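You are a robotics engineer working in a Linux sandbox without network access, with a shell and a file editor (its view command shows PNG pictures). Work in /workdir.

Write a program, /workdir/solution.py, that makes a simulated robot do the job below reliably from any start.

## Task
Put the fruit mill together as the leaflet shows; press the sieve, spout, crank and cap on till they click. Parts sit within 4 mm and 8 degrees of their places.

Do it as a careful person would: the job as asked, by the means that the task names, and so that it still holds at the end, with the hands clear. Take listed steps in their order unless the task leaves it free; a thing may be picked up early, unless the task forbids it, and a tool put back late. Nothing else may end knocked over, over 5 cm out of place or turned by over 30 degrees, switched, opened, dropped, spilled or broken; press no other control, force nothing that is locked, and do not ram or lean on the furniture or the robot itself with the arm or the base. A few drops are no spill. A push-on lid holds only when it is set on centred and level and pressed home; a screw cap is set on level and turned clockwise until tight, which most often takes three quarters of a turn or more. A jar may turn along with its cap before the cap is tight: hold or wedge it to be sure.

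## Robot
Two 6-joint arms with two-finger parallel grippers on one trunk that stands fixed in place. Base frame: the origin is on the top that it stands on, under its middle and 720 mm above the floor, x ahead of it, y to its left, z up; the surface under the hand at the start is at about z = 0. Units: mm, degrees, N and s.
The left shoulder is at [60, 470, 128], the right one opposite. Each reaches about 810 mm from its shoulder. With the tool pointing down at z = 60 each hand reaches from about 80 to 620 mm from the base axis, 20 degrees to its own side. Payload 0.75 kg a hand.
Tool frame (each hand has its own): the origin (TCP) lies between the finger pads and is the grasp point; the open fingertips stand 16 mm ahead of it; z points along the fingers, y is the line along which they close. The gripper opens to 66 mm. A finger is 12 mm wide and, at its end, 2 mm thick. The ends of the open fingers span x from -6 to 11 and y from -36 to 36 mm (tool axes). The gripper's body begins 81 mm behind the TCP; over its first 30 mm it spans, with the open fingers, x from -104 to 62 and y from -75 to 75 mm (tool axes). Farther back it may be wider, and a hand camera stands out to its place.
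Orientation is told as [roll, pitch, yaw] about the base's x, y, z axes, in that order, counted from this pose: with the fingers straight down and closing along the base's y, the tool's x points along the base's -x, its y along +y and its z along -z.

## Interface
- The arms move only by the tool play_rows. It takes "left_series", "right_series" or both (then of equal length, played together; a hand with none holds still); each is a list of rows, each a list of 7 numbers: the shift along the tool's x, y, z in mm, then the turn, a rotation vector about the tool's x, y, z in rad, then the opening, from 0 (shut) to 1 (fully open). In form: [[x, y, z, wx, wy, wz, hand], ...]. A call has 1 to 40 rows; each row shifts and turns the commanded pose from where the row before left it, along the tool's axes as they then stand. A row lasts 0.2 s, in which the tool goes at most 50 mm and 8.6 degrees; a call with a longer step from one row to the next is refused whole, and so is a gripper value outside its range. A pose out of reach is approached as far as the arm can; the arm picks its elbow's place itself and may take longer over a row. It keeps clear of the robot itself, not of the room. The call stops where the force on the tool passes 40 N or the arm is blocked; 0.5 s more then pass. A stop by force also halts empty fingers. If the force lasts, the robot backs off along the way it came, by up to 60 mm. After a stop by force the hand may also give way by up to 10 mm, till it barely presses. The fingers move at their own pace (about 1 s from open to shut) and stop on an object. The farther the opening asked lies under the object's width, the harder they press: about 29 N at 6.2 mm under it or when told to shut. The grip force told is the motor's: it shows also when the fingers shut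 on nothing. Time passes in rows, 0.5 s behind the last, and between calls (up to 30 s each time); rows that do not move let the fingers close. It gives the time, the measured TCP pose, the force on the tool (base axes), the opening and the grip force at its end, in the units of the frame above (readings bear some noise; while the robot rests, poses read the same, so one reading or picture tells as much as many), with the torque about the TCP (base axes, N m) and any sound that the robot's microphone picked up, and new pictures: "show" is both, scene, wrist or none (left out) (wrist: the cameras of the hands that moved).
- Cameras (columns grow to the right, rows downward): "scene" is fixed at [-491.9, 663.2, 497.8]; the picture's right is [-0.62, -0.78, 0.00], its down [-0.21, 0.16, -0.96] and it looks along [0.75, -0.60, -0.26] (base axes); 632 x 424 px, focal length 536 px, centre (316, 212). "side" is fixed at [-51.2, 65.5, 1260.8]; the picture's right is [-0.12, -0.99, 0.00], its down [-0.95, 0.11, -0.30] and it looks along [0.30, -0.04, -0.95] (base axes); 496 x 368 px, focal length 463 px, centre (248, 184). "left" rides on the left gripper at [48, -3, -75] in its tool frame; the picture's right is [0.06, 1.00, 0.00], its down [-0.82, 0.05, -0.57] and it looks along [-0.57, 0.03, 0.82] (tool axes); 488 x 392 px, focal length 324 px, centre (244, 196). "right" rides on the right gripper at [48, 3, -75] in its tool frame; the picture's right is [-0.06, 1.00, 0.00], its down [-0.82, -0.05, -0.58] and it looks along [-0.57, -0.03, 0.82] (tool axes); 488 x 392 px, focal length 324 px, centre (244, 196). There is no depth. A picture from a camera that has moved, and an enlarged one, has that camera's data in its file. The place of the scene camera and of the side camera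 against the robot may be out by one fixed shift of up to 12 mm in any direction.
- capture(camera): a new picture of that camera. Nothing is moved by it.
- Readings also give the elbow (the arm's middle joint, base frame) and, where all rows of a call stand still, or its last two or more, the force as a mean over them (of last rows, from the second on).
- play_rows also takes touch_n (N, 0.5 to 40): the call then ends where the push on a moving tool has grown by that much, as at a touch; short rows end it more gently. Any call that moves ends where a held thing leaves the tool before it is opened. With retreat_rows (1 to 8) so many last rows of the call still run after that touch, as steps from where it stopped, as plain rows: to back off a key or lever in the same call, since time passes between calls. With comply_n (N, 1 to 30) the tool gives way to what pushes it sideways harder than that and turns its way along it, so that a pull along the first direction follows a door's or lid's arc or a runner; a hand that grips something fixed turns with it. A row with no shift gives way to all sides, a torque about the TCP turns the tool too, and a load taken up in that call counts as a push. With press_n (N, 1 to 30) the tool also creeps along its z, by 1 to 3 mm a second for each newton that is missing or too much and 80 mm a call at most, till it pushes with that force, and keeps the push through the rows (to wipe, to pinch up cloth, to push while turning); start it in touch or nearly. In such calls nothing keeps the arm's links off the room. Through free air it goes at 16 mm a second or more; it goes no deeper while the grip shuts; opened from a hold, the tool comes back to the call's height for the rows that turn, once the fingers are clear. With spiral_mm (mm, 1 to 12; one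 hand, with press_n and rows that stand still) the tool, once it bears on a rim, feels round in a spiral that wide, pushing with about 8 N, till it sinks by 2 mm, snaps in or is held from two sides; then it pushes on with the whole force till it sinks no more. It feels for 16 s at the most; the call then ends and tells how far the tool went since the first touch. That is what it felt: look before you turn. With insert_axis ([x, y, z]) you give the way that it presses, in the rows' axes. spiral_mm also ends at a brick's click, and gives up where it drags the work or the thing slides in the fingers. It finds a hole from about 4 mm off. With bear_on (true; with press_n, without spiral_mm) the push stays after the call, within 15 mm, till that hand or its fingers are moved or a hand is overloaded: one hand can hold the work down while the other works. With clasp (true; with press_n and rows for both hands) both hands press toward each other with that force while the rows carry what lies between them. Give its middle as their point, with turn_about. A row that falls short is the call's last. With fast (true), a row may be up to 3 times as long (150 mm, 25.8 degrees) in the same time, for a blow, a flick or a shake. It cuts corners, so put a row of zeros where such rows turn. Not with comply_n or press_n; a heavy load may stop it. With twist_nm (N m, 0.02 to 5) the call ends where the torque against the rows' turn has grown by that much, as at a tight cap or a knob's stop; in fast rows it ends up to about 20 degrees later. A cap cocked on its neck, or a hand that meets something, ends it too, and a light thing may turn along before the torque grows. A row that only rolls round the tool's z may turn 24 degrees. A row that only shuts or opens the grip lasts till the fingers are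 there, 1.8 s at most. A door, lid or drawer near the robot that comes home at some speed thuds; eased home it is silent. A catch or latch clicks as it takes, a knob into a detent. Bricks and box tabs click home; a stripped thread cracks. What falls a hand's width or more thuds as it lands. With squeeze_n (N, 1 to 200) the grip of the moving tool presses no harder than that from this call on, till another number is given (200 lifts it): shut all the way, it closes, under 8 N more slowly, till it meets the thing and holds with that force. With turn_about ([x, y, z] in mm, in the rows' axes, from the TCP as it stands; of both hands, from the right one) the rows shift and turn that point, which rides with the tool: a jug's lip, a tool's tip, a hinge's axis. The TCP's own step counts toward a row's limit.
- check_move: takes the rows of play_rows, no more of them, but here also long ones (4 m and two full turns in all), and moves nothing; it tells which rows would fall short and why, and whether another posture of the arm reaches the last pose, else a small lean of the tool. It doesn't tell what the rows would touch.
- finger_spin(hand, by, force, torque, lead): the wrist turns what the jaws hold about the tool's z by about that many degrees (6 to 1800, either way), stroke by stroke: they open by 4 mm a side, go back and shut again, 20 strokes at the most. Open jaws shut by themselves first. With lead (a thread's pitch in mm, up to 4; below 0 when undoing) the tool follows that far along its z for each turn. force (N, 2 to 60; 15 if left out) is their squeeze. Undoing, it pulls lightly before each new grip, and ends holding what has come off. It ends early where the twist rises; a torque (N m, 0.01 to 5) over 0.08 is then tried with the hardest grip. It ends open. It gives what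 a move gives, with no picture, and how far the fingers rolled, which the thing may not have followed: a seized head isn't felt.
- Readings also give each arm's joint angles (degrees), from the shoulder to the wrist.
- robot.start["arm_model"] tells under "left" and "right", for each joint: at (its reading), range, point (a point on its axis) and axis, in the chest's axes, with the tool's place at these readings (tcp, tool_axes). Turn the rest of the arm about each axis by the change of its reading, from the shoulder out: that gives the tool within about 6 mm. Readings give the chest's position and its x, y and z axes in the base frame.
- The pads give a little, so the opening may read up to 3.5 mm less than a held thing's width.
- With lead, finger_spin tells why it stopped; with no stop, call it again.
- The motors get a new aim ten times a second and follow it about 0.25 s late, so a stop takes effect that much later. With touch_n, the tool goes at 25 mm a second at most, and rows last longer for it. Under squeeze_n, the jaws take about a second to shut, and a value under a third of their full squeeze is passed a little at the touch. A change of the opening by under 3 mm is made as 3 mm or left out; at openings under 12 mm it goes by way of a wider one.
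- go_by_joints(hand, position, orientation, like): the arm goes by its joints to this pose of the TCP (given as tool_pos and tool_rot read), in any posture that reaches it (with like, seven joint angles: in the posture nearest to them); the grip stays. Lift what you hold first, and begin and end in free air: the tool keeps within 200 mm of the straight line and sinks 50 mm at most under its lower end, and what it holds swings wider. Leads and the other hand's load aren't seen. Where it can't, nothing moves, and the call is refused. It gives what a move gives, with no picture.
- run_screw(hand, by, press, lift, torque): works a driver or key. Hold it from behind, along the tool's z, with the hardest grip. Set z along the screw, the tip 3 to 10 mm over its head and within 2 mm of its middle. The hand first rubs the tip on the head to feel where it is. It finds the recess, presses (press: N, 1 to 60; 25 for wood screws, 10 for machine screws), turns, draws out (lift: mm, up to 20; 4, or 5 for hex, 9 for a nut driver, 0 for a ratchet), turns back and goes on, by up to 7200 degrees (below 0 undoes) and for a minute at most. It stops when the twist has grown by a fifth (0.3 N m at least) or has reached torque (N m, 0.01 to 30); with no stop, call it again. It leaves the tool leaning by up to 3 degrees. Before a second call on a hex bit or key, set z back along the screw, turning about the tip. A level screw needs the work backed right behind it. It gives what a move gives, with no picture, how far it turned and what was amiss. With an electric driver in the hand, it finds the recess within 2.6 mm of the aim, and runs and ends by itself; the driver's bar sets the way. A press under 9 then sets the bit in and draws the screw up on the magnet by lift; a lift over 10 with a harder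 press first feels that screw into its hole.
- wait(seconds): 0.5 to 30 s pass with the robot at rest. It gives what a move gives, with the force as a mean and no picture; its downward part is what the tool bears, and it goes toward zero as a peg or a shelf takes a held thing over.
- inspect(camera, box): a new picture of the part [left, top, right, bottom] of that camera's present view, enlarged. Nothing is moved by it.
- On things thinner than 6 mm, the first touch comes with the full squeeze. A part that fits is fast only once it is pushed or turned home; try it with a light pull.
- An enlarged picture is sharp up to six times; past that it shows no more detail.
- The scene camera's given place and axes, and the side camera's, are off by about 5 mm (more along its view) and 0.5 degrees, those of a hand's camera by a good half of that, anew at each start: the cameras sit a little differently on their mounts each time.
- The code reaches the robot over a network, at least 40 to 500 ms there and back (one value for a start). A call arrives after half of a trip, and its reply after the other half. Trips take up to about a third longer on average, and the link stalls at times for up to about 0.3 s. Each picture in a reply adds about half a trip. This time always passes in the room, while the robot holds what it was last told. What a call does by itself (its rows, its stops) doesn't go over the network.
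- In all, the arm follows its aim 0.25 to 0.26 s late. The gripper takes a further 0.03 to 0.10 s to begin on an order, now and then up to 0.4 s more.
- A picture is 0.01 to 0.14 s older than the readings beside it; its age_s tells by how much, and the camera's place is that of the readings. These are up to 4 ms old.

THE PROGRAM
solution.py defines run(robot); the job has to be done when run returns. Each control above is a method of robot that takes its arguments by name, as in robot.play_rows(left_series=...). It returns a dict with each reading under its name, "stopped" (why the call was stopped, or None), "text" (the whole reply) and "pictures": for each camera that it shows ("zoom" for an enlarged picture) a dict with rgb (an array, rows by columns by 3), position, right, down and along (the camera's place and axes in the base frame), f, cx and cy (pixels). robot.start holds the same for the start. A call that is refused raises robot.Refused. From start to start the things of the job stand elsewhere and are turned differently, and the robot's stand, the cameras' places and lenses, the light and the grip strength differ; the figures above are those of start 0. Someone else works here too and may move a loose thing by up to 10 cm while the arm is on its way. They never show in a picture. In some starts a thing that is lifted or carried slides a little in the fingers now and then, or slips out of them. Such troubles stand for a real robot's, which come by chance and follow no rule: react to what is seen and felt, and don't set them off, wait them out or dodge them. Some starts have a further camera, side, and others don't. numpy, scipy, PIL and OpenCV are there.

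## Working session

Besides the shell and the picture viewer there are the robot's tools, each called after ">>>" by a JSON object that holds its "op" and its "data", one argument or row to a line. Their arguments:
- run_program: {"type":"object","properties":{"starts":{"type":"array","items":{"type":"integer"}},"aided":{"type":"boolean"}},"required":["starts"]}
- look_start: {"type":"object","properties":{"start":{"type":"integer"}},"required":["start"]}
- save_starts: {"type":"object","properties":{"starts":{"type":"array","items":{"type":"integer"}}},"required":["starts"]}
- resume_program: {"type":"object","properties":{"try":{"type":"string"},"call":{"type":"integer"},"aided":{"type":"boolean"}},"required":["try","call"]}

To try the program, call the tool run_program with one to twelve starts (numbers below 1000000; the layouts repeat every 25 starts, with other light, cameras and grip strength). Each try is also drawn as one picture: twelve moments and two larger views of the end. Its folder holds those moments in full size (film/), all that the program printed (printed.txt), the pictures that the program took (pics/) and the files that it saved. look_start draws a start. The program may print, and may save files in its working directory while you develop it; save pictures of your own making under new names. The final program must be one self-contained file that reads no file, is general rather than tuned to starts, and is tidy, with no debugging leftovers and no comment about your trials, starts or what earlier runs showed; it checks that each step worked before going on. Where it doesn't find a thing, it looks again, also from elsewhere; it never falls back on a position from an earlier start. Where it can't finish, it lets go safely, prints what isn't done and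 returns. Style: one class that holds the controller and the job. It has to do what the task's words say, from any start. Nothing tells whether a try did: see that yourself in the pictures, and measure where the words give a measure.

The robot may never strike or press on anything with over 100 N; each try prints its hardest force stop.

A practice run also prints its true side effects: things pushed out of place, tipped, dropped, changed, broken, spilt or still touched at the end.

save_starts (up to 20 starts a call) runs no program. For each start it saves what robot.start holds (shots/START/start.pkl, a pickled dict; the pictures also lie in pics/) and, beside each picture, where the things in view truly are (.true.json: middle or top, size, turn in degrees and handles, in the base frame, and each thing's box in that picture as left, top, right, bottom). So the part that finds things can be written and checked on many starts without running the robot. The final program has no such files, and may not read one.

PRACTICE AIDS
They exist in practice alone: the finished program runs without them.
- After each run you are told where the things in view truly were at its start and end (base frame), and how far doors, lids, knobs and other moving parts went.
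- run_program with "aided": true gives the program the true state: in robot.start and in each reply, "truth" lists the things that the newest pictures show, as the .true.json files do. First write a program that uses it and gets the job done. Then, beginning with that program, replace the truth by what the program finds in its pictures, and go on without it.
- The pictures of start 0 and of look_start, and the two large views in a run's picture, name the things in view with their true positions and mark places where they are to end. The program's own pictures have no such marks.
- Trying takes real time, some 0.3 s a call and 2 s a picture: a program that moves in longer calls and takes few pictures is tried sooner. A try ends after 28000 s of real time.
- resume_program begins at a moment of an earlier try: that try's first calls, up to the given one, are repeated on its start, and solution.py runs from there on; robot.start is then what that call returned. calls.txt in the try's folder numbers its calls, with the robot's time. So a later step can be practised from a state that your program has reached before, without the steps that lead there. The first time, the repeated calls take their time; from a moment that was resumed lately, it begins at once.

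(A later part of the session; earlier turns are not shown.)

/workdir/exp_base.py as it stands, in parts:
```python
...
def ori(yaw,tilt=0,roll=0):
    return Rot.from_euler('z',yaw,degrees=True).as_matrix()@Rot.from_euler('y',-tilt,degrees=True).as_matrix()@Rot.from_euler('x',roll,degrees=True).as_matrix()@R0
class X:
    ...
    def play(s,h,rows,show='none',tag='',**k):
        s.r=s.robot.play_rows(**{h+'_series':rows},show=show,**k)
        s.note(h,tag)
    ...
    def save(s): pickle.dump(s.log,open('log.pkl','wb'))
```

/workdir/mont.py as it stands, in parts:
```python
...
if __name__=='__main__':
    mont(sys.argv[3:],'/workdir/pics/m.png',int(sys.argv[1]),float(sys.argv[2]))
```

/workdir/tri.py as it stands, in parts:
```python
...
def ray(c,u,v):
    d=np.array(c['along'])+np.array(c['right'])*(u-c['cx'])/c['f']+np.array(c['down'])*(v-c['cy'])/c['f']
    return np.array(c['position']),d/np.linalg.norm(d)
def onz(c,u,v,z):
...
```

```bash
mkdir -p /workdir/src; cd /workdir/src; cat > a_geom.py <<'E'
import time
from types import SimpleNamespace as Bag

import cv2
import numpy as np
from scipy.spatial import ConvexHull
from scipy.spatial.transform import Rotation

# ---------------------------------------------------------------- rigid motions
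EX, EY, EZ = np.eye(3)


def vec(*values):
    return np.array(values, float)


def unit(v):
    v = np.asarray(v, float)
    return v / np.maximum(np.linalg.norm(v, axis=-1, keepdims=True), 1e-12)


def norm(v):
    return float(np.linalg.norm(v))


def rotation(rotvec):
    return cv2.Rodrigues(np.asarray(rotvec, float))[0]


def rotvec(R):
    return Rotation.from_matrix(R).as_rotvec()


def about(axis, degrees):
    return rotation(unit(axis) * np.radians(degrees))


def angle(a, b):
    return float(np.degrees(np.arctan2(norm(np.cross(a, b)), np.dot(a, b))))


def swing(a, b):
    """The least rotation that takes direction a to direction b."""
    axis = np.cross(a, b)
    return about(axis if norm(axis) > 1e-9 else np.cross(a, EX + 0.3 * EY), angle(a, b))


def pose(p=(0, 0, 0), R=None):
    T = np.eye(4)
    T[:3, 3] = p
    if R is not None:
        T[:3, :3] = R
    return T


def inverse(T):
    return pose(-T[:3, :3].T @ T[:3, 3], T[:3, :3].T)


def apply(T, points):
    return np.asarray(points, float) @ T[:3, :3].T + T[:3, 3]


def nudge(step, pivot):
    """The motion that turns by step[3:] (rad) about pivot and shifts by step[:3]."""
    R = rotation(step[3:])
    return pose(pivot + step[:3] - R @ pivot, R)


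def nudge_between(A, B, pivot):
    """The step for which nudge(step, pivot) @ A is B."""
    D = B @ inverse(A)
    return np.r_[apply(D, pivot) - pivot, rotvec(D[:3, :3])]


def cross(a, b):
    a, b = np.broadcast_arrays(a, b)
    return np.stack([a[..., 1] * b[..., 2] - a[..., 2] * b[..., 1], a[..., 2] * b[..., 0] - a[..., 0] * b[..., 2],
                     a[..., 0] * b[..., 1] - a[..., 1] * b[..., 0]], -1)


def dots(a, b):
    return np.einsum('...i,...i', a, b)


# ---------------------------------------------------------------- solids and the edges that they show
def lathe(profile, at=None, weight=1.0):
    """A solid of revolution round z. Profile: (r, z[, edge weight]), anticlockwise in the r-z plane."""
    at = np.eye(4) if at is None else at
    rz = np.array([p[:2] for p in profile], float)
    closed = np.allclose(rz[0], rz[-1])
    run = unit(np.diff(rz, axis=0))
    normal = np.c_[run[:, 1], -run[:, 0]]
    rims = []
    for i in range(0 if closed else 1, len(rz) - 1):
        w = weight * (profile[i][2] if len(profile[i]) > 2 else 1.0)
        r, z = rz[i]
        if w <= 0 or r <= 0:
            continue
        count = 4 * int(4.3 + r * 0.61)
        a = (np.arange(count) + 0.37 * i) * 2 * np.pi / count
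        out = np.c_[np.cos(a), np.sin(a), 0 * a]
        n1, n2 = (out * n[0] + EZ * n[1] for n in (normal[i - 1], normal[i]))
        convex = run[i - 1, 0] * run[i, 1] - run[i - 1, 1] * run[i, 0] > 0
        rims.append(np.c_[out * r + EZ * z, cross(EZ, out), n1, n2, np.tile([convex, 0, w], (count, 1))])
    walls = []
    for i in range(len(run)):
        length = norm(rz[i + 1] - rz[i])
        if normal[i, 0] > 0.3 and length > 2.4:
            count = int(length / 2.63) + 1
            for t in (np.arange(count) + 0.5) / count:
                walls.append(np.r_[rz[i] + t * (rz[i + 1] - rz[i]), normal[i], weight])
    middle = (rz[:, 1].min() + rz[:, 1].max()) / 2
    return Bag(kind='lathe', at=at, back=inverse(at), rz=rz, rims=np.vstack(rims) if rims else np.zeros((0, 15)),
               walls=np.array(walls).reshape(-1, 5), centre=apply(at, EZ * middle),
               radius=np.hypot(rz[:, 0], rz[:, 1] - middle).max())


def hull(points, weight=1.0, fillet=0.0, spacing=4.1, at=None):
    """A convex solid; its edges may be rounded."""
    at = np.eye(4) if at is None else at
    points = np.asarray(points, float)
    h = ConvexHull(points)
    rims = {}
    for f, (simplex, others) in enumerate(zip(h.simplices, h.neighbors)):
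        for k, g in enumerate(others):
            i, j = sorted(np.delete(simplex, k))
            n1, n2 = sorted((h.equations[f, :3], h.equations[g, :3]), key=lambda n: tuple(n.round(3)))
            if n1 @ n2 < 0.94 and weight > 0:
                count = int(norm(points[j] - points[i]) / spacing) + 1
                t = (np.arange(count)[:, None] + 0.5) / count
                core = points[i] + t * (points[j] - points[i]) - fillet * (n1 + n2) / (1 + n1 @ n2)
                rest = np.r_[unit(points[j] - points[i]), n1, n2, 1, fillet, weight]
                rims[i, j] = np.c_[core, np.tile(rest, (count, 1))]
    planes = np.unique(h.equations.round(6), axis=0)
    planes[:, 3] += 0.5 * fillet
    centre = (points.min(0) + points.max(0)) / 2
    return Bag(kind='hull', at=at, back=inverse(at), planes=planes, points=points,
               rims=np.vstack([rims[k] for k in sorted(rims)]) if rims else np.zeros((0, 15)),
               centre=apply(at, centre), radius=np.linalg.norm(points - centre, axis=1).max())


def block(xs, ys, zs, **options):
    return hull([(x, y, z) for x in xs for y in ys for z in zs], **options)


def cord(points, radius, weight=1.0):
    """A round bead laid along a curve."""
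    points = np.asarray(points, float)
    centre = points.mean(0)
    return Bag(kind='cord', at=np.eye(4), back=np.eye(4), points=points, run=unit(np.gradient(points, axis=0)),
               r=np.broadcast_to(radius, len(points)), weight=weight, rims=np.zeros((0, 15)), centre=centre,
               radius=np.linalg.norm(points - centre, axis=1).max() + np.max(radius))


def outline(solid, eye):
    """Points, tangents, weights (0 where turned away) and outward normals (0 on creases) of edges seen from eye."""
    eye = apply(solid.back, eye)
    e = solid.rims
    P, T, n1, n2 = e[:, :3], e[:, 3:6], e[:, 6:9], e[:, 9:12]
    sight = unit(eye - P)
    f1, f2 = dots(n1, sight) > 0, dots(n2, sight) > 0
    limb = (f1 != f2) & (e[:, 12] > 0)
    side = unit(cross(T, sight))
    side *= np.sign(dots(side, n1 + n2))[:, None]
    P = P + e[:, 13:14] * np.where(limb[:, None], side, unit(n1 + n2))
    found = [(P, T, e[:, 14] * ((f1 & f2) | limb), side * limb[:, None])]
    if solid.kind == 'lathe' and len(solid.walls):
        r, z, nr, nz, w = solid.walls.T
        c = (r - nz * (eye[2] - z) / nr) / max(np.hypot(eye[0], eye[1]), 1e-6)
        for sign in (1, -1):
            a = np.arctan2(eye[1], eye[0]) + sign * np.arccos(np.clip(c, -1, 1))
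            co, si = np.cos(a), np.sin(a)
            found.append((np.c_[r * co, r * si, z], np.c_[-nz * co, -nz * si, nr], w * (abs(c) < 0.98),
                          np.c_[nr * co, nr * si, nz]))
    if solid.kind == 'cord':
        sight = unit(eye - solid.points)
        side = unit(cross(solid.run, sight))
        for sign in (1, -1):
            found.append((solid.points + sign * side * solid.r[:, None], solid.run,
                          solid.weight * (abs(dots(sight, solid.run)) < 0.93), sign * side))
    P, T, W, N = (np.concatenate(x) for x in zip(*found))
    R = solid.at[:3, :3].T
    return apply(solid.at, P), T @ R, W, N @ R


def shades(solid, points, eye):
    """Which of the points the solid hides from eye."""
    hidden = np.zeros(len(points), bool)
    way = eye - points
    t = np.clip(dots(solid.centre - points, way) / dots(way, way), 0, 1)
    near = np.flatnonzero(np.linalg.norm(points + t[:, None] * way - solid.centre, axis=1) < solid.radius)
    if not len(near):
        return hidden
    P = apply(solid.back, points[near])
    D = apply(solid.back, eye) - P
    with np.errstate(all='ignore'):
        if solid.kind == 'hull':
            height = P @ solid.planes[:, :3].T + solid.planes[:, 3]
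            rate = D @ solid.planes[:, :3].T
            t = -height / rate
            enter = np.where(rate < 0, t, 0).max(1).clip(0)
            leave = np.where(rate > 0, t, 1).min(1).clip(None, 1)
            hidden[near] = enter < leave
        elif solid.kind == 'cord':
            D = unit(D)
            along = solid.points @ D.T - dots(P, D)
            square = dots(solid.points, solid.points)[:, None] - 2 * solid.points @ P.T + dots(P, P) - along ** 2
            hidden[near] = ((along > 0) & (square < solid.r[:, None] ** 2)).any(0)
        else:
            (r0, z0), (r1, z1) = solid.rz[:-1].T[:, :, None], solid.rz[1:].T[:, :, None]
            flat = abs(z1 - z0) < 1e-6
            slope = np.where(flat, 0, (r1 - r0) / (z1 - z0))
            pp, pd, dd = dots(P[:, :2], P[:, :2]), dots(P[:, :2], D[:, :2]), dots(D[:, :2], D[:, :2])
            r, dr = r0 + slope * (P[:, 2] - z0), slope * D[:, 2]
            a, b = dd - dr * dr, pd - r * dr
            root = np.sqrt(b * b - a * (pp - r * r))
            t = (z0 - P[:, 2]) / D[:, 2]
            square = pp + 2 * t * pd + t * t * dd
            hit = flat & (t > 0) & (t < 1) & ((square - r0 * r0) * (square - r1 * r1) < 0)
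            for t in ((-b + root) / a, (-b - root) / a):
                z = P[:, 2] + t * D[:, 2]
                hit |= ~flat & (t > 0) & (t < 1) & ((z - z0) * (z - z1) <= 0)
            hidden[near] = hit.any(0)
    return hidden


def concealed(bodies, points, eye):
    """Which of the points lie behind any of the bodies, given as (solids, pose)."""
    hidden = np.zeros(len(points), bool)
    for solids, T in bodies:
        back = inverse(T)
        P, e = apply(back, points), apply(back, eye)
        for solid in solids:
            rest = np.flatnonzero(~hidden)
            hidden[rest] = shades(solid, P[rest], e)
    return hidden
E
cat > b_vision.py <<'E'


# ---------------------------------------------------------------- pictures, and fitting solids to their edges
OPPONENT = np.array([[0.34, 0.4, 0.26], [0.8, -0.8, 0], [0.4, 0.4, -0.8]], np.float32)


def make_view(picture):
    axes = np.c_[picture['right'], picture['down'], picture['along']].astype(float)
    u, _, vt = np.linalg.svd(axes)
    rgb = np.asarray(picture['rgb'])[..., :3]
    smooth = cv2.GaussianBlur(rgb.astype(np.float32), (0, 0), 0.7)
    mixed = cv2.transform(np.sqrt(smooth + 6) * 20, OPPONENT)
    gx, gy = (cv2.Scharr(mixed, cv2.CV_32F, *d, scale=1 / 32) for d in ((1, 0), (0, 1)))
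    noise = float(np.percentile(np.sqrt((gx * gx + gy * gy).sum(2))[::3, ::3], 30))
    return Bag(rgb=rgb, smooth=smooth, T=pose(picture['position'], u @ vt), f=float(picture['f']),
               centre=vec(picture['cx'], picture['cy']) - 0.5, size=vec(rgb.shape[1], rgb.shape[0]),
               gx=gx, gy=gy, floor=max(1.5, 2.0 * noise), mask=None, maps={})


def project(view, points, T=None):
    c = apply(inverse(view.T if T is None else T), points)
    return view.centre + view.f * c[..., :2] / np.maximum(c[..., 2:], 1e-3), c[..., 2]


def rays(view, pixels):
    xy = (np.asarray(pixels, float) - view.centre) / view.f
    return unit(np.concatenate([xy, np.ones(xy.shape[:-1] + (1,))], -1)) @ view.T[:3, :3].T


def at_height(view, pixels, z):
    d = rays(view, pixels)
    return view.T[:3, 3] + d * ((z - view.T[2, 3]) / np.minimum(d[..., 2:], -1e-6))


def in_picture(view, uv, depth, margin=3):
    ok = (depth > 20) & (uv >= margin).all(-1) & (uv <= view.size - 1 - margin).all(-1)
    if view.mask is not None:
        at = np.where(ok[..., None], uv, 0).round().astype(int)
        ok &= ~view.mask[at[..., 1], at[..., 0]]
    return ok


def all_edges(bodies, eye):
    found = []
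    for k, (solids, T) in enumerate(bodies):
        local = apply(inverse(T), eye)
        P, D, W, N = (np.concatenate(x) for x in zip(*(outline(s, local) for s in solids)))
        found.append((apply(T, P), D @ T[:3, :3].T, W, N @ T[:3, :3].T, np.full(len(W), k)))
    return [np.concatenate(x) for x in zip(*found)]


def visible_edges(view, bodies, others=(), margin=3):
    """The edges of the bodies that the view should show."""
    eye = view.T[:3, 3]
    P, D, W, N, owner = all_edges(bodies, eye)
    uv, depth = project(view, P)
    sight = unit(eye - P)
    keep = np.flatnonzero((W > 0) & in_picture(view, uv, depth, margin) & (abs(dots(sight, D)) < 0.97))
    lifted = P[keep] + 0.12 * N[keep] + 0.6 * sight[keep]
    keep = keep[~concealed(list(bodies) + list(others), lifted, eye)]
    return Bag(P=P[keep], D=D[keep], W=W[keep], N=N[keep], owner=owner[keep], index=keep)


def in_plane(view, P, D):
    """Pixels of edge points, their unit normals in the picture and the pixels moved per mm of shift."""
    R = view.T[:3, :3]
    c, d = (P - view.T[:3, 3]) @ R, D @ R
    z = np.maximum(c[:, 2:], 1.0)
    xy = c[:, :2] / z
    run = unit(d[:, :2] - xy * d[:, 2:])
    n = np.c_[run[:, 1], -run[:, 0]]
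    return view.centre + view.f * xy, n, np.c_[n, -dots(n, xy)] @ R.T * (view.f / z)


def sample(image, points):
    points = points.astype(np.float32)
    return cv2.remap(image, points[..., 0], points[..., 1], cv2.INTER_LINEAR, borderMode=cv2.BORDER_REPLICATE)


def edge_marks(view, uv, n, reach, count=4):
    """Along each normal, the offsets and merits (0 to 1) of the best edges that run the same way."""
    steps = np.arange(-np.ceil(reach) - 1, np.ceil(reach) + 1.01, 0.5)
    line = uv[:, None] + steps[:, None] * n[:, None]
    run = np.c_[-n[:, 1], n[:, 0]][:, None]
    gx, gy = (sum(sample(g, line + k * run) for k in (-1.5, 0, 1.5)) / 3 for g in (view.gx, view.gy))
    nx, ny = n[:, :1, None].astype(np.float32), n[:, 1:, None].astype(np.float32)
    across, along = gx * nx + gy * ny, gy * nx - gx * ny
    across, along = dots(across, across), dots(along, along)
    g = np.sqrt(across)
    a, b, c = g[:, :-2], g[:, 1:-1], g[:, 2:]
    merit = (across / (across + 8 * along + view.floor ** 2) * g / (g + 1.5 * view.floor))[:, 1:-1]
    merit = merit * ((b > a) & (b >= c))
    offset = steps[1:-1] + 0.25 * (a - c) / np.minimum(a - 2 * b + c, -1e-6) * (merit > 0)
    best = np.argsort(-merit, axis=1)[:, :count]
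    return np.take_along_axis(offset, best, 1), np.take_along_axis(merit, best, 1)


def weigh(miss, merit, spread):
    """Each edge point's best mark and the trust in it."""
    score = merit / (1 + (miss / spread) ** 2) ** 2
    pick = score.argmax(1)[:, None]
    return np.take_along_axis(miss, pick, 1)[:, 0], np.take_along_axis(score, pick, 1)[:, 0]


def stiffness(shift, turn, R=None):
    """The information matrix of a pose known to so many mm and degrees along or about the axes R."""
    R = np.eye(3) if R is None else R
    B = np.kron(np.eye(2), R)
    sigma = np.r_[np.broadcast_to(shift, 3), np.radians(np.broadcast_to(turn, 3))]
    return B @ np.diag(sigma ** -2.0) @ B.T


def settle(views, edges, prior, pivot, start=None, reaches=(6, 3, 2)):
    """The motion of the edges (one set per view) that lays them best on the pictures' edges."""
    M = np.eye(4) if start is None else start
    data = np.zeros((6, 6))
    for reach in reaches:
        lines = []
        for view, e in zip(views, edges):
            if len(e.P):
                uv, n, _ = in_plane(view, apply(M, e.P), e.D @ M[:3, :3].T)
                lines.append((view, e, uv, n) + edge_marks(view, uv, n, reach))
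        for spread in (0.7 * reach, 0.5 * reach, 0.4 * reach):
            data, pull = np.zeros((6, 6)), np.zeros(6)
            centre = apply(M, pivot)
            for view, e, uv, n, offset, merit in lines:
                P = apply(M, e.P)
                now, _, gain = in_plane(view, P, e.D @ M[:3, :3].T)
                miss, trust = weigh(offset - dots(now - uv, n)[:, None], merit, spread)
                J = np.c_[gain, cross(P - centre, gain)]
                Jw = J.T * (trust * e.W / (0.6 + spread) ** 2)
                data += Jw @ J
                pull += Jw @ miss
            step = np.linalg.solve(data + prior, pull - prior @ nudge_between(np.eye(4), M, pivot))
            M = nudge(step, centre) @ M
    return M, data


def backing(view, e, M=None, spread=1.0):
    """How well the picture bears out each edge point, from 0 to 1."""
    if not len(e.P):
        return np.zeros(0)
    M = np.eye(4) if M is None else M
    uv, n, _ = in_plane(view, apply(M, e.P), e.D @ M[:3, :3].T)
    return weigh(*edge_marks(view, uv, n, 2 * spread), spread)[1] * in_picture(view, uv, np.full(len(uv), 99), 1)


def edge_maps(view, blur):
    """For 12 directions, how near each pixel is to an edge that faces that way."""
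    if blur not in view.maps:
        gx, gy = (cv2.GaussianBlur(g, (0, 0), 0.6) for g in (view.gx, view.gy))
        xx, yy, xy = dots(gx, gx), dots(gy, gy), dots(gx, gy)
        disc = cv2.getStructuringElement(cv2.MORPH_ELLIPSE, (2 * blur + 1,) * 2)
        maps = []
        for a in np.arange(12) * np.pi / 12:
            c, s = np.float32(np.cos(a)), np.float32(np.sin(a))
            across = np.maximum(c * c * xx + 2 * c * s * xy + s * s * yy, 0)
            merit = across / (across + 8 * np.maximum(xx + yy - across, 0) + np.float32(4 * view.floor ** 2))
            merit = cv2.GaussianBlur(cv2.dilate(cv2.GaussianBlur(merit, (0, 0), 0.8), disc), (0, 0), 0.3 + 0.5 * blur)
            maps.append(merit - 0.7 * cv2.blur(merit, (15 + 8 * blur,) * 2))
        maps = np.array(maps)
        if view.mask is not None:
            maps[:, view.mask] = 0
        maps[:, [0, -1]] = maps[:, :, [0, -1]] = 0
        view.maps[blur] = maps
    return view.maps[blur]


def map_score(view, uv, n, weights, blur):
    """The sum of the edge maps under sets of points (the last but one axis of uv counts the points)."""
    facing = np.round(np.arctan2(n[..., 1], n[..., 0]) * 12 / np.pi).astype(int) % 12
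    at = np.clip(uv + 0.5, 0, view.size - 1).astype(int)
    return edge_maps(view, blur)[facing, at[..., 1], at[..., 0]] @ weights


def thin(e, count):
    keep = np.unique(np.linspace(0, len(e.P) - 1, min(count, len(e.P))).astype(int))
    return Bag(**{k: v[keep] for k, v in vars(e).items()})


def peaks(scores, places, apart, count):
    """The indices of the best scores that lie apart from each other."""
    scores, found = np.array(scores, float), []
    while len(found) < count and np.isfinite(scores.max()):
        found.append(int(scores.argmax()))
        scores[np.linalg.norm(places - places[found[-1]], axis=1) < apart] = -np.inf
    return found


def slide_over(view, e, reach, rolls=(0,), scales=(1,), count=4):
    """Motions of the edges, as the camera sees them, that bring them near the picture's edges."""
    e = thin(e, 260)
    uv, n, _ = in_plane(view, e.P, e.D)
    middle, eye = e.P.mean(0), view.T[:3, 3]
    centre = project(view, middle)[0]
    pace = 2 if reach < 30 else 3
    grid = np.mgrid[-reach:reach + 1:pace, -reach:reach + 1:pace].reshape(2, -1).T.astype(float)
    grid = grid[np.linalg.norm(grid, axis=1) <= reach + 1]
    cases = [(roll, scale) for roll in rolls for scale in scales]
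    scores = []
    for roll, scale in cases:
        R = about(EZ, roll)[:2, :2]
        scores.append(map_score(view, (centre + scale * (uv - centre) @ R.T) + grid[:, None], n @ R.T, e.W, pace - 1))
    scores = np.array(scores)
    motions = []
    for k in peaks(scores.max(0), grid, 2.6 * pace, count):
        roll, scale = cases[scores[:, k].argmax()]
        sight = unit(middle - eye)
        closer = nudge(np.r_[(middle - eye) * (1 / scale - 1), sight * np.radians(roll)], middle)
        R = swing(sight, rays(view, centre + grid[k]))
        motions.append((pose(eye - R @ eye, R), closer))
    return motions
E
cd ..; cat > dev.py <<'E'
import json,glob,os,pickle,sys
from PIL import Image
for _f in ['a_geom','b_vision']:
    exec(compile(open(f'/workdir/src/{_f}.py').read(),f'/workdir/src/{_f}.py','exec'))
np.set_printoptions(precision=2,suppress=True,linewidth=200)
def load(png):
    p=json.load(open(png[:-4]+'.json')); p['rgb']=np.array(Image.open(png).convert('RGB'))
    v=make_view(p); v.name=png; v.T0=v.T.copy(); return v
def overlay(view,edges,scale=2,box=None,flip=False,M=None):
    im=cv2.resize(view.rgb,None,fx=scale,fy=scale,interpolation=cv2.INTER_CUBIC)
    im=np.ascontiguousarray(im)
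    for e in (edges if isinstance(edges,list) else [edges]):
        if not len(e.P): continue
        b=backing(view,e,M); uv,_=project(view,e.P if M is None else apply(M,e.P))
        for (u,v),s in zip((uv+0.5)*scale-0.5,b):
            cv2.circle(im,(int(round(u*8)),int(round(v*8))),8,(0,255,0) if s>0.25 else (255,0,255),-1,cv2.LINE_AA,3)
    if box is not None: im=im[int(box[1]*scale):int(box[3]*scale),int(box[0]*scale):int(box[2]*scale)]
    if flip: im=im[::-1,::-1]
    return im
def sheet(ims,cols=2,out='/workdir/pics/m.png',labels=None):
    w=max(i.shape[1] for i in ims); h=max(i.shape[0] for i in ims); rows=(len(ims)+cols-1)//cols
    W=np.zeros((h*rows,w*cols,3),np.uint8)
    for k,i in enumerate(ims):
        i=np.ascontiguousarray(i)
        if labels: cv2.putText(i,str(labels[k]),(3,14),cv2.FONT_HERSHEY_SIMPLEX,0.5,(255,255,0),1,cv2.LINE_AA)
        W[(k//cols)*h:(k//cols)*h+i.shape[0],(k%cols)*w:(k%cols)*w+i.shape[1]]=i
    Image.fromarray(W).save(out)
def dark_mask(v):
    g=v.smooth.max(2)
    m=(g<55).astype(np.uint8)
    m=cv2.morphologyEx(m,cv2.MORPH_OPEN,np.ones((5,5),np.uint8))
    n,l=cv2.connectedComponents(m)
    ids=set(l[-1])|set(l[200:,0])|set(l[200:,-1]); ids.discard(0)
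    return cv2.dilate(np.isin(l,list(ids)).astype(np.uint8),np.ones((7,7),np.uint8))>0
def fit_cam(v,bodies,reach=30,sig=(10,4),others=(),rolls=(-4,-2,0,2,4),scales=(0.96,1,1.04)):
    T0=v.T.copy()
    e=visible_edges(v,bodies,others)
    if len(e.P)<30: return 0,e
    eye=T0[:3,3]; prior=stiffness(*sig); best=None
    for A,B in (slide_over(v,e,reach,rolls,scales) if reach else [(np.eye(4),np.eye(4))]):
        M,_=settle([v],[thin(e,400)],prior,eye,A@B,(8,5,3) if reach else (4,2))
        s=backing(v,e,M,1.5)@e.W
        if best is None or s>best[0]: best=(s,M)
    v.T=inverse(best[1])@T0
    e=visible_edges(v,bodies,others)
    M,H=settle([v],[e],stiffness(*sig),v.T[:3,3],None,(3,2)); v.T=inverse(M)@v.T
    e=visible_edges(v,bodies,others)
    return backing(v,e)@e.W/e.W.sum(),e
E
cat > geo_mill.py <<'E'
G=dict(bx0=-46,bx1=204,bw=55,bh=8,px=32,py=38,ph=12,sx=24,sy=30,sr=3.5,sh=13.5,cr0=23,cr1=13,cz1=38,
 ring1=87,r1o=34.5,r1i=31.5,ring2=158,r2o=26,r2i=23,rh=11,az=105,br=23,b0=-25,b1=-20,hole=5.5,f0=27,f1=31,fr=28,sp=23,m=48,mi=17,mc=18.2,ix=3,ir=19.2,ii=15.2,ic=16.2,iz=150)
def mill(g):
    g=Bag(**g)
    AX=pose((0,0,g.az),about(EY,90))
    s=[block((g.bx0,g.bx1),(-g.bw,g.bw),(0,g.bh),fillet=1.0),
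       block((-g.px,g.px),(-g.py,g.py),(g.bh-3,g.ph),fillet=0.8,spacing=3.1),
       lathe([(40,g.ph),(g.cr0,g.ph),(g.cr1,g.cz1,0),(g.cr1,g.az-18)]),
       lathe([(g.hole,g.b0),(g.br,g.b0),(g.br,g.f0,0.5),(g.fr,g.f0),(g.fr,g.f1),(g.sp,g.f1,0.5),(g.sp,g.m),(g.mc,g.m),(g.mi,g.m-(g.mc-g.mi)),(g.mi,g.b1,0),(g.hole,g.b1,0),(g.hole,g.b0)],AX),
       lathe([(g.ir,g.az+12),(g.ir,g.iz),(g.ic,g.iz),(g.ii,g.iz-(g.ic-g.ii)),(g.ii,g.az+24)],pose((g.ix,0,0)))]
    for x,ro,ri in((g.ring1,g.r1o,g.r1i),(g.ring2,g.r2o,g.r2i)):
        s.append(lathe([(ro+1,g.bh),(ro,g.bh,0.5),(ro,g.rh),(ri,g.rh),(ri,g.bh,0.5),(ri-1,g.bh)],pose((x,0,0))))
    for a in(-1,1):
        for b in(-1,1): s.append(lathe([(g.sr,g.ph),(g.sr,g.sh,0.5),(0,g.sh)],pose((a*g.sx,b*g.sy,0))))
    return s
E
cat > t1.py <<'E'
exec(open('dev.py').read()); exec(open('geo_mill.py').read())
S=mill(G); ims=[]
Tm=pose((354,-180,0),about(EZ,-91))
for n in ['006','013','018','021','038','028']:
    f=sorted(glob.glob(f'runs/006_start2/pics/*_right.png'))
    f=min(f,key=lambda x:abs(int(x.split('/')[-1][:3])-int(n)))
    v=load(f); v.mask=dark_mask(v); t=time.time()
    s,e=fit_cam(v,[(S,Tm)],40)
    d=nudge_between(v.T0,v.T,v.T0[:3,3])
    print(f,s,len(e.P),d[:3],np.degrees(d[3:]),time.time()-t)
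    ims.append(overlay(v,e,2,(70,0,400,300)))
sheet(ims,3)
E
python3 t1.py
```

```text
runs/006_start2/pics/006_right.png 0.28887452091099525 1192 [-2.71  7.33  0.52] [ 1.21  4.71 -7.19] 0.1348428726196289
runs/006_start2/pics/013_right.png 0.3167051217032406 975 [-9.66  3.33  2.27] [ 2.97  1.79 -6.79] 0.11388182640075684
runs/006_start2/pics/018_right.png 0.1887475975622929 815 [ -8.76 -10.37  -2.86] [ 5.69  0.12 -8.14] 0.12046384811401367
runs/006_start2/pics/020_right.png 0.3379281909116066 994 [-1.69 -1.91 -6.85] [ 2.5   1.6  -5.34] 0.11217069625854492
runs/006_start2/pics/038_right.png 0.33875059646142436 843 [ 7.04 -3.34 10.79] [ 4.08  1.22 -4.51] 0.11606597900390625
runs/006_start2/pics/028_right.png 0.3435360235020857 1034 [-9.52  3.59  2.25] [ 3.02  1.66 -6.58] 0.12957024574279785
```

View /workdir/pics/m.png

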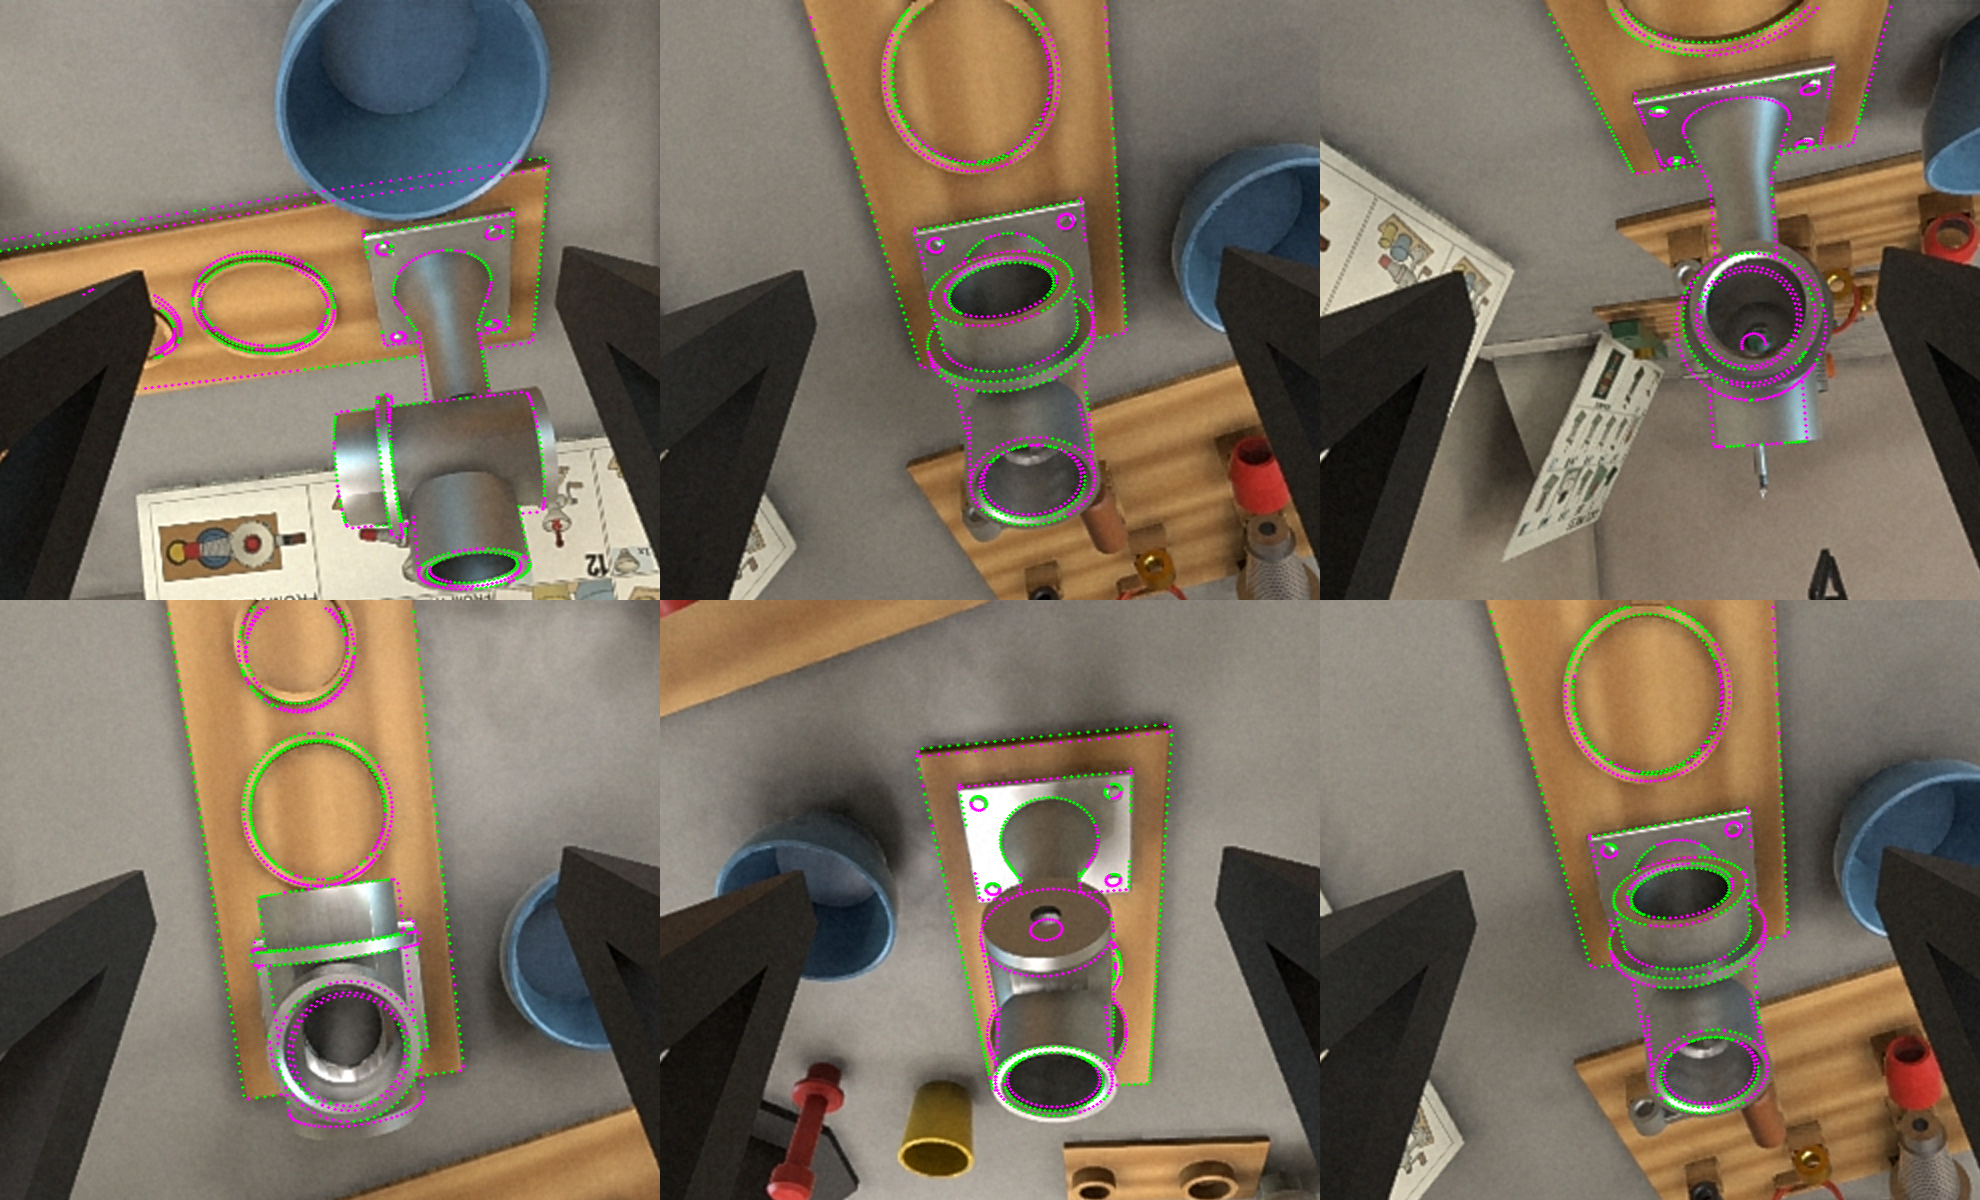

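```bash
cd /workdir; cat > calib.py <<'E'
exec(open('/workdir/dev.py').read())
def groups(folder,cam,lo=0,hi=999,zoom=True):
    """list of lists of views that share one camera pose"""
    out=[]
    fs=sorted(glob.glob(folder+'/pics/*.png'))
    for f in fs:
        n=int(os.path.basename(f)[:3])
        if not lo<=n<=hi: continue
        if f.endswith(f'_{cam}.png'):
            v=load(f); v.mask=dark_mask(v) if cam in('left','right') else None; out.append([v])
        elif f.endswith('_zoom.png') and out and zoom:
            j=json.load(open(f[:-4]+'.json'))
            if np.abs(np.array(j['position'])-out[-1][0].T0[:3,3]).max()<1.0:
                v=load(f); b=out[-1][0]
                if b.mask is not None:
                    k=b.f/v.f
                    A=np.array([[k,0,b.centre[0]-k*v.centre[0]],[0,k,b.centre[1]-k*v.centre[1]]])
                    v.mask=cv2.warpAffine(b.mask.astype(np.uint8),A,tuple(int(x) for x in v.size),flags=cv2.WARP_INVERSE_MAP|cv2.INTER_NEAREST)>0
                out[-1].append(v)
    return out
def adjust(build,G,free,grp,reaches=(5,3,2),sig=3.0,others=lambda g,k:(),camsig=(30,5),verbose=True,sigs={},extra=None):
    """build(G,k)->bodies for group k"""
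    G=dict(G); G0=dict(G); n=len(free)
    for reach in reaches:
        data=[]
        cache={}
        def B(G,k,key):
            kk=(key,getattr(grp[k][0],'scene',0))
            if kk not in cache: cache[kk]=build(G,k)
            return cache[kk]
        for k,vs in enumerate(grp):
            bodies=B(G,k,None); eye=vs[0].T[:3,3]
            base=all_edges(bodies,eye)[0]
            dP=[]
            for p in free:
                g=dict(G); g[p]+=1e-4
                q=all_edges(B(g,k,p),eye)[0]
                d=(q-base)/1e-4 if q.shape==base.shape else 0*base
                d[np.abs(d).max(1)>500]=0
                dP.append(d.astype(np.float32))
            for v in vs:
                v.T=vs[0].T.copy()
                e=visible_edges(v,bodies,others(G,k))
                if len(e.P)<5: continue
                uv,nn,gain=in_plane(v,e.P,e.D)
                off,mer=edge_marks(v,uv,nn,reach*(1.5 if v.f>500 else 1))
                J=np.c_[np.array([dots(d[e.index],gain) for d in dP]).reshape(n,len(gain)).T,gain,cross(e.P-eye,gain)]
                data.append((k,J,off,mer,e.W,1.5 if v.f>500 else 1))
        x=np.zeros(n+6*len(grp))
        for spread in (0.7*reach,0.5*reach,0.4*reach,0.4*reach):
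            H=np.zeros((len(x),)*2); b=np.zeros(len(x)); tot=cnt=0
            for k,J,off,mer,W,z in data:
                ix=np.r_[np.arange(n),n+6*k+np.arange(6)]
                miss,tr=weigh(off-(J@x[ix])[:,None],mer,spread*z)
                Jw=J.T*(tr*W)/z**2
                H[np.ix_(ix,ix)]+=Jw@J; b[ix]+=Jw@miss; tot+=tr@W; cnt+=W.sum()
            for i,p in enumerate(free):
                s=sigs.get(p,sig); H[i,i]+=s**-2; b[i]-=(G[p]+x[i]-G0[p])*s**-2
            for k in range(len(grp)): H[n+6*k:n+6*k+6,n+6*k:n+6*k+6]+=stiffness(*camsig)
            x+=np.linalg.solve(H,b)
        for i,p in enumerate(free): G[p]+=x[i]
        for k,vs in enumerate(grp):
            T=inverse(nudge(x[n+6*k:n+6*k+6],vs[0].T[:3,3]))@vs[0].T
            for v in vs: v.T=T.copy()
        if verbose: print('reach',reach,'support',round(tot/cnt,3),'max step',np.abs(x[:n]).max() if n else 0)
    sd=np.sqrt(np.diag(np.linalg.inv(H)))[:n]
    if verbose: print(', '.join(f'{p}={G[p]:.2f}'+(f'(±{s:.1f})' if s>0.15 else '') for p,s in zip(free,sd)))
    return G
E
cat > t2.py <<'E'
exec(open('calib.py').read()); exec(open('geo_mill.py').read())
G['b0']=-29
S=mill(G)
Tm=pose((354,-180,0),about(EZ,-91))
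grp=groups('runs/006_start2','right',0,47)
for vs in grp:
    v=vs[0]; eye=v.T[:3,3]; v.T=nudge(np.r_[0,0,0,np.radians([2.5,1.5,-5])],eye)@v.T
    s,e=fit_cam(v,[(S,Tm)],40); print(v.name[-13:],round(s,2),end=' ')
free=[k for k in G if k not in('bh','bx0','bx1','cz1')]+['bx0']
G=adjust(lambda g,k:[(mill(g),Tm)],G,free,grp,(6,5,4,3,2,2,1.5))
print({k:round(float(v),2) for k,v in G.items()})
pickle.dump((G,[vs[0].T for vs in grp]),open('mill_cal.pkl','wb'))
S=mill(G)
for vs in grp:
    v=vs[0]; d=nudge_between(v.T0,v.T,v.T0[:3,3]); print(v.name[-13:],d[:3],np.degrees(d[3:]))
sheet([overlay(grp[k][1],visible_edges(grp[k][1],[(S,Tm)]),2) for k in (3,8,9,16)],2)
E
time python3 t2.py
```

```text
000_right.png 0.28 001_right.png 0.36 003_right.png 0.37 006_right.png 0.29 008_right.png 0.29 011_right.png 0.26 013_right.png 0.32 016_right.png 0.29 018_right.png 0.26 020_right.png 0.34 023_right.png 0.33 025_right.png 0.34 028_right.png 0.34 030_right.png 0.37 033_right.png 0.33 035_right.png 0.3 038_right.png 0.36 040_right.png 0.33 042_right.png 0.37 045_right.png 0.34 047_right.png 0.25 reach 6 support 0.534 max step 5.4412737857669065
reach 5 support 0.535 max step 0.5678545438004139
reach 4 support 0.518 max step 0.46498042172237086
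reach 3 support 0.487 max step 0.36973947641310034
reach 2 support 0.43 max step 0.16270570443131643
reach 2 support 0.435 max step 0.291368952516222
reach 1.5 support 0.393 max step 1.8276901872070381
bw=56.36, px=33.03, py=40.27, ph=13.87, sx=24.25, sy=31.34, sr=4.17, sh=15.59, cr0=24.03, cr1=12.74, ring1=89.04, r1o=35.83, r1i=32.29, ring2=162.71(±2.1), r2o=26.00(±3.0), r2i=27.45(±2.0), rh=12.27, az=106.79, br=23.12, b0=-28.22, b1=-20.00(±3.0), hole=5.29, f0=31.32, f1=35.49, fr=28.12, sp=23.13, m=52.70, mi=17.34, mc=19.00, ix=8.21, ir=21.18, ii=16.82, ic=16.83, iz=153.58, bx0=-48.21
{'bx0': -48.21, 'bx1': 204.0, 'bw': 56.36, 'bh': 8.0, 'px': 33.03, 'py': 40.27, 'ph': 13.87, 'sx': 24.25, 'sy': 31.34, 'sr': 4.17, 'sh': 15.59, 'cr0': 24.03, 'cr1': 12.74, 'cz1': 38.0, 'ring1': 89.04, 'r1o': 35.83, 'r1i': 32.29, 'ring2': 162.71, 'r2o': 26.0, 'r2i': 27.45, 'rh': 12.27, 'az': 106.79, 'br': 23.12, 'b0': -28.22, 'b1': -20.0, 'hole': 5.29, 'f0': 31.32, 'f1': 35.49, 'fr': 28.12, 'sp': 23.13, 'm': 52.7, 'mi': 17.34, 'mc': 19.0, 'ix': 8.21, 'ir': 21.18, 'ii': 16.82, 'ic': 16.83, 'iz': 153.58}
000_right.png [-7.94 -4.16  9.82] [ 4.77  1.07 -4.93]
001_right.png [-6.81 -0.37 10.87] [ 3.51  3.38 -6.51]
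003_right.png [ 1.5  -8.87 13.84] [ 2.38  2.16 -5.09]
006_right.png [-12.37   0.53   5.54] [ 3.05  4.12 -7.09]
008_right.png [-10.59  -3.59   6.99] [ 4.36  2.58 -6.73]
011_right.png [-13.95  -1.29   6.61] [ 5.66  3.49 -6.82]
013_right.png [-9.59 -9.88  3.58] [ 5.03  1.93 -6.66]
016_right.png [ -7.73 -11.12   6.39] [ 5.26  1.38 -7.79]
018_right.png [-4.17 -9.27  8.9 ] [ 3.85  1.7  -8.16]
020_right.png [ -4.24 -12.17   2.29] [ 4.08  1.28 -5.13]
023_right.png [ -4.07 -15.47   3.32] [ 5.16  2.01 -6.45]
025_right.png [ -3.16 -18.05   6.52] [ 4.47  1.65 -6.68]
028_right.png [ -9.56 -10.26   3.67] [ 5.07  1.74 -6.39]
030_right.png [-6.59 -0.1  11.37] [ 3.36  3.37 -6.42]
033_right.png [ 0.15 -1.51 12.52] [ 3.26  3.69 -6.32]
035_right.png [ 5.18 -5.86 11.17] [ 3.64  3.69 -5.89]
038_right.png [ 7.17 -3.67 24.86] [ 5.47  1.27 -4.46]
040_right.png [ 0.52 -1.15 12.64] [ 3.14  3.75 -6.19]
042_right.png [-6.62 -0.14 11.53] [ 3.33  3.45 -6.32]
045_right.png [-13.47   1.38   9.54] [ 2.4   3.87 -7.6 ]
047_right.png [-6.35 -2.3   5.9 ] [ 4.34  2.7  -7.62]Traceback (most recent call last):
  File "/workdir/t2.py", line 16, in <module>
    sheet([overlay(grp[k][1],visible_edges(grp[k][1],[(S,Tm)]),2) for k in (3,8,9,16)],2)
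                   ~~~~~~^^^
IndexError: list index out of range

real	0m15.413s
user	0m15.790s
sys	0m0.816s
```

View /workdir/pics/m.png

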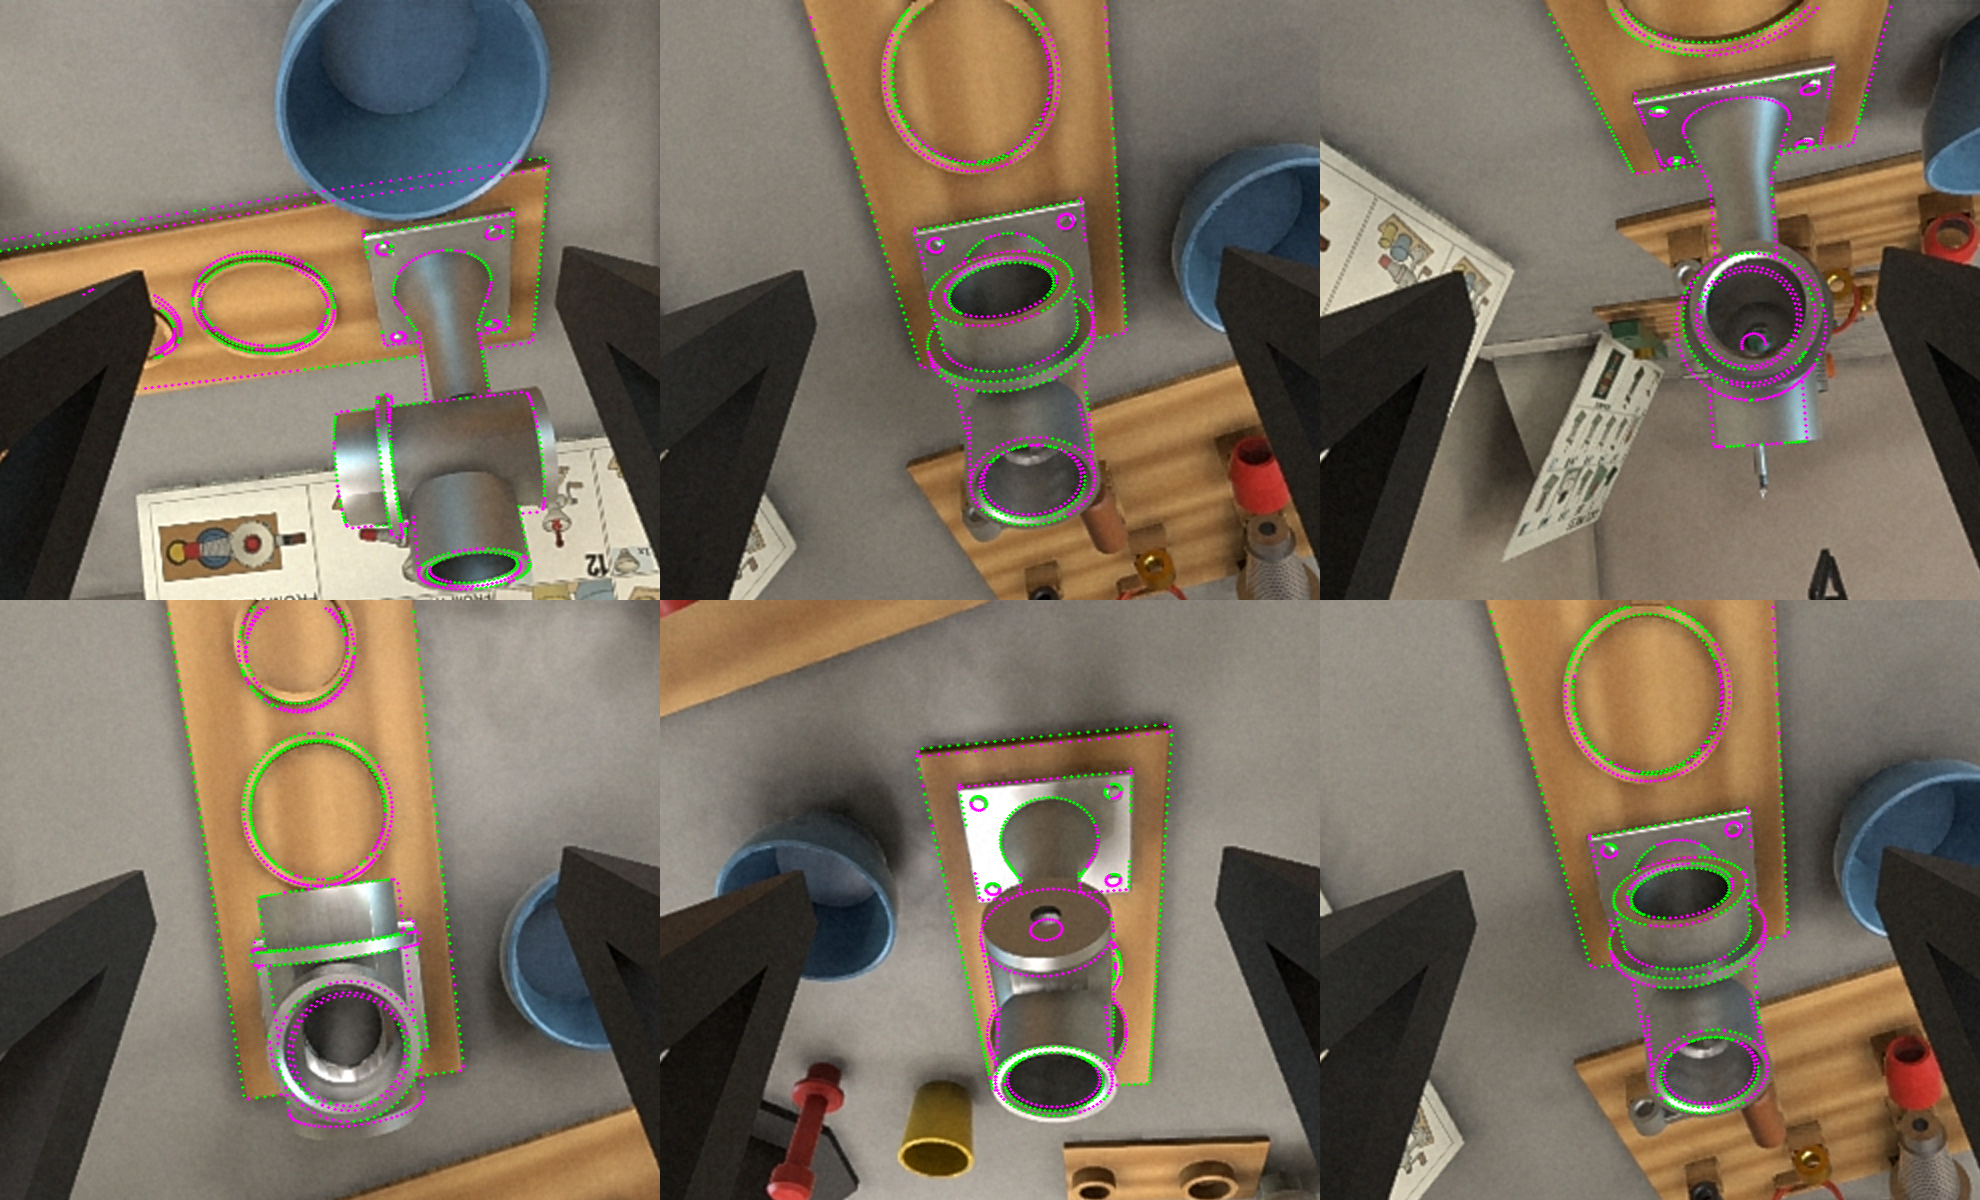

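```bash
cd /workdir; cat exp_base.py > solution.py; cat >> solution.py <<'E'
def run(robot):
    x=X(robot)
    T={t['name']:np.array(t['centre']) for t in x.r['truth']}
    def moveto(h,tcp,R):
        old=x.cmd[h]
        rows=x.rows(h,tcp,R)
        c=robot.check_move(**{h+'_series':rows})
        if 'short' in c['text'] and 'no row' not in c['text'].lower():
            print('SKIP',c['text'][:300]); x.cmd[h]=old; return False
        if not hasattr(x,'told'): x.told=1; print(c)
        x.play(h,rows+[[0,0,0,0,0,0,x.g[h]]]*4)
        if x.r['stopped'] or 'out of reach' in x.r['text']: x.cmd[h]=pose(x.r,h)
        return True
    def view(h,P,yaw,tilt,d,zoom=True):
        R=ori(yaw,tilt)
        cam=np.array(P)-d*(R@np.array([-0.57,0,0.82]))
        tcp=cam-R@np.array([48,0,-75])
        if moveto(h,tcp,R):
            r=robot.capture(camera=h)
            x.log[-1]['pic']={k:v for k,v in r['pictures'][h].items() if k!='rgb'}
            x.log[-1]['r']=robot.wait(seconds=0.5)
            if zoom: robot.inspect(camera=h,box=[122,98,366,294])
    h='right'
    for n in ['pulp bowl','peel cup','pusher','hopper']:
        for yaw,tilt in [(0,0),(60,10),(0,-30)]:
            view(h,T[n],yaw,tilt,290)
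    M=np.array([350,-260,20])
    view(h,M,0,0,330,False); view(h,M,0,-30,330,False); view(h,M+[0,-50,0],0,0,290); view(h,M+[0,-50,0],90,0,290)
    for yaw,tilt in [(0,0),(45,0),(90,0),(70,20)]: view(h,[350,-80,40],yaw,tilt,380,False)
    for n in ['crank','peel spout','auger','cone sieve','brass collar','crank cap','mill seal']:
        for yaw,tilt,d in [(90,25,200),(45,20,200),(20,0,200),(90,-15,200)]:
            view(h,T[n],yaw,tilt,d)
    moveto(h,[330,-100,280],ori(45)); moveto(h,[300,-380,280],ori(0))
    h='left'
    moveto(h,[300,200,300],ori(-45))
    for n in ['mill seal','cone sieve','auger','peel spout','crank','brass collar','crank cap']:
        for yaw,tilt,d in [(-90,25,220),(-45,20,200),(-20,0,200)]:
            view(h,T[n],yaw,tilt,d)
    moveto(h,[330,30,200],ori(-90,20))
    for yaw,tilt,d in [(-90,20,250),(-90,40,250),(-60,40,250),(-110,30,250)]:
        view(h,[350,-180,100],yaw,tilt,d)
    for yaw,tilt in [(-45,0),(-90,0),(-70,20)]: view(h,[350,-80,40],yaw,tilt,380,False)
    x.save()
E
```

```text
(no output)
```

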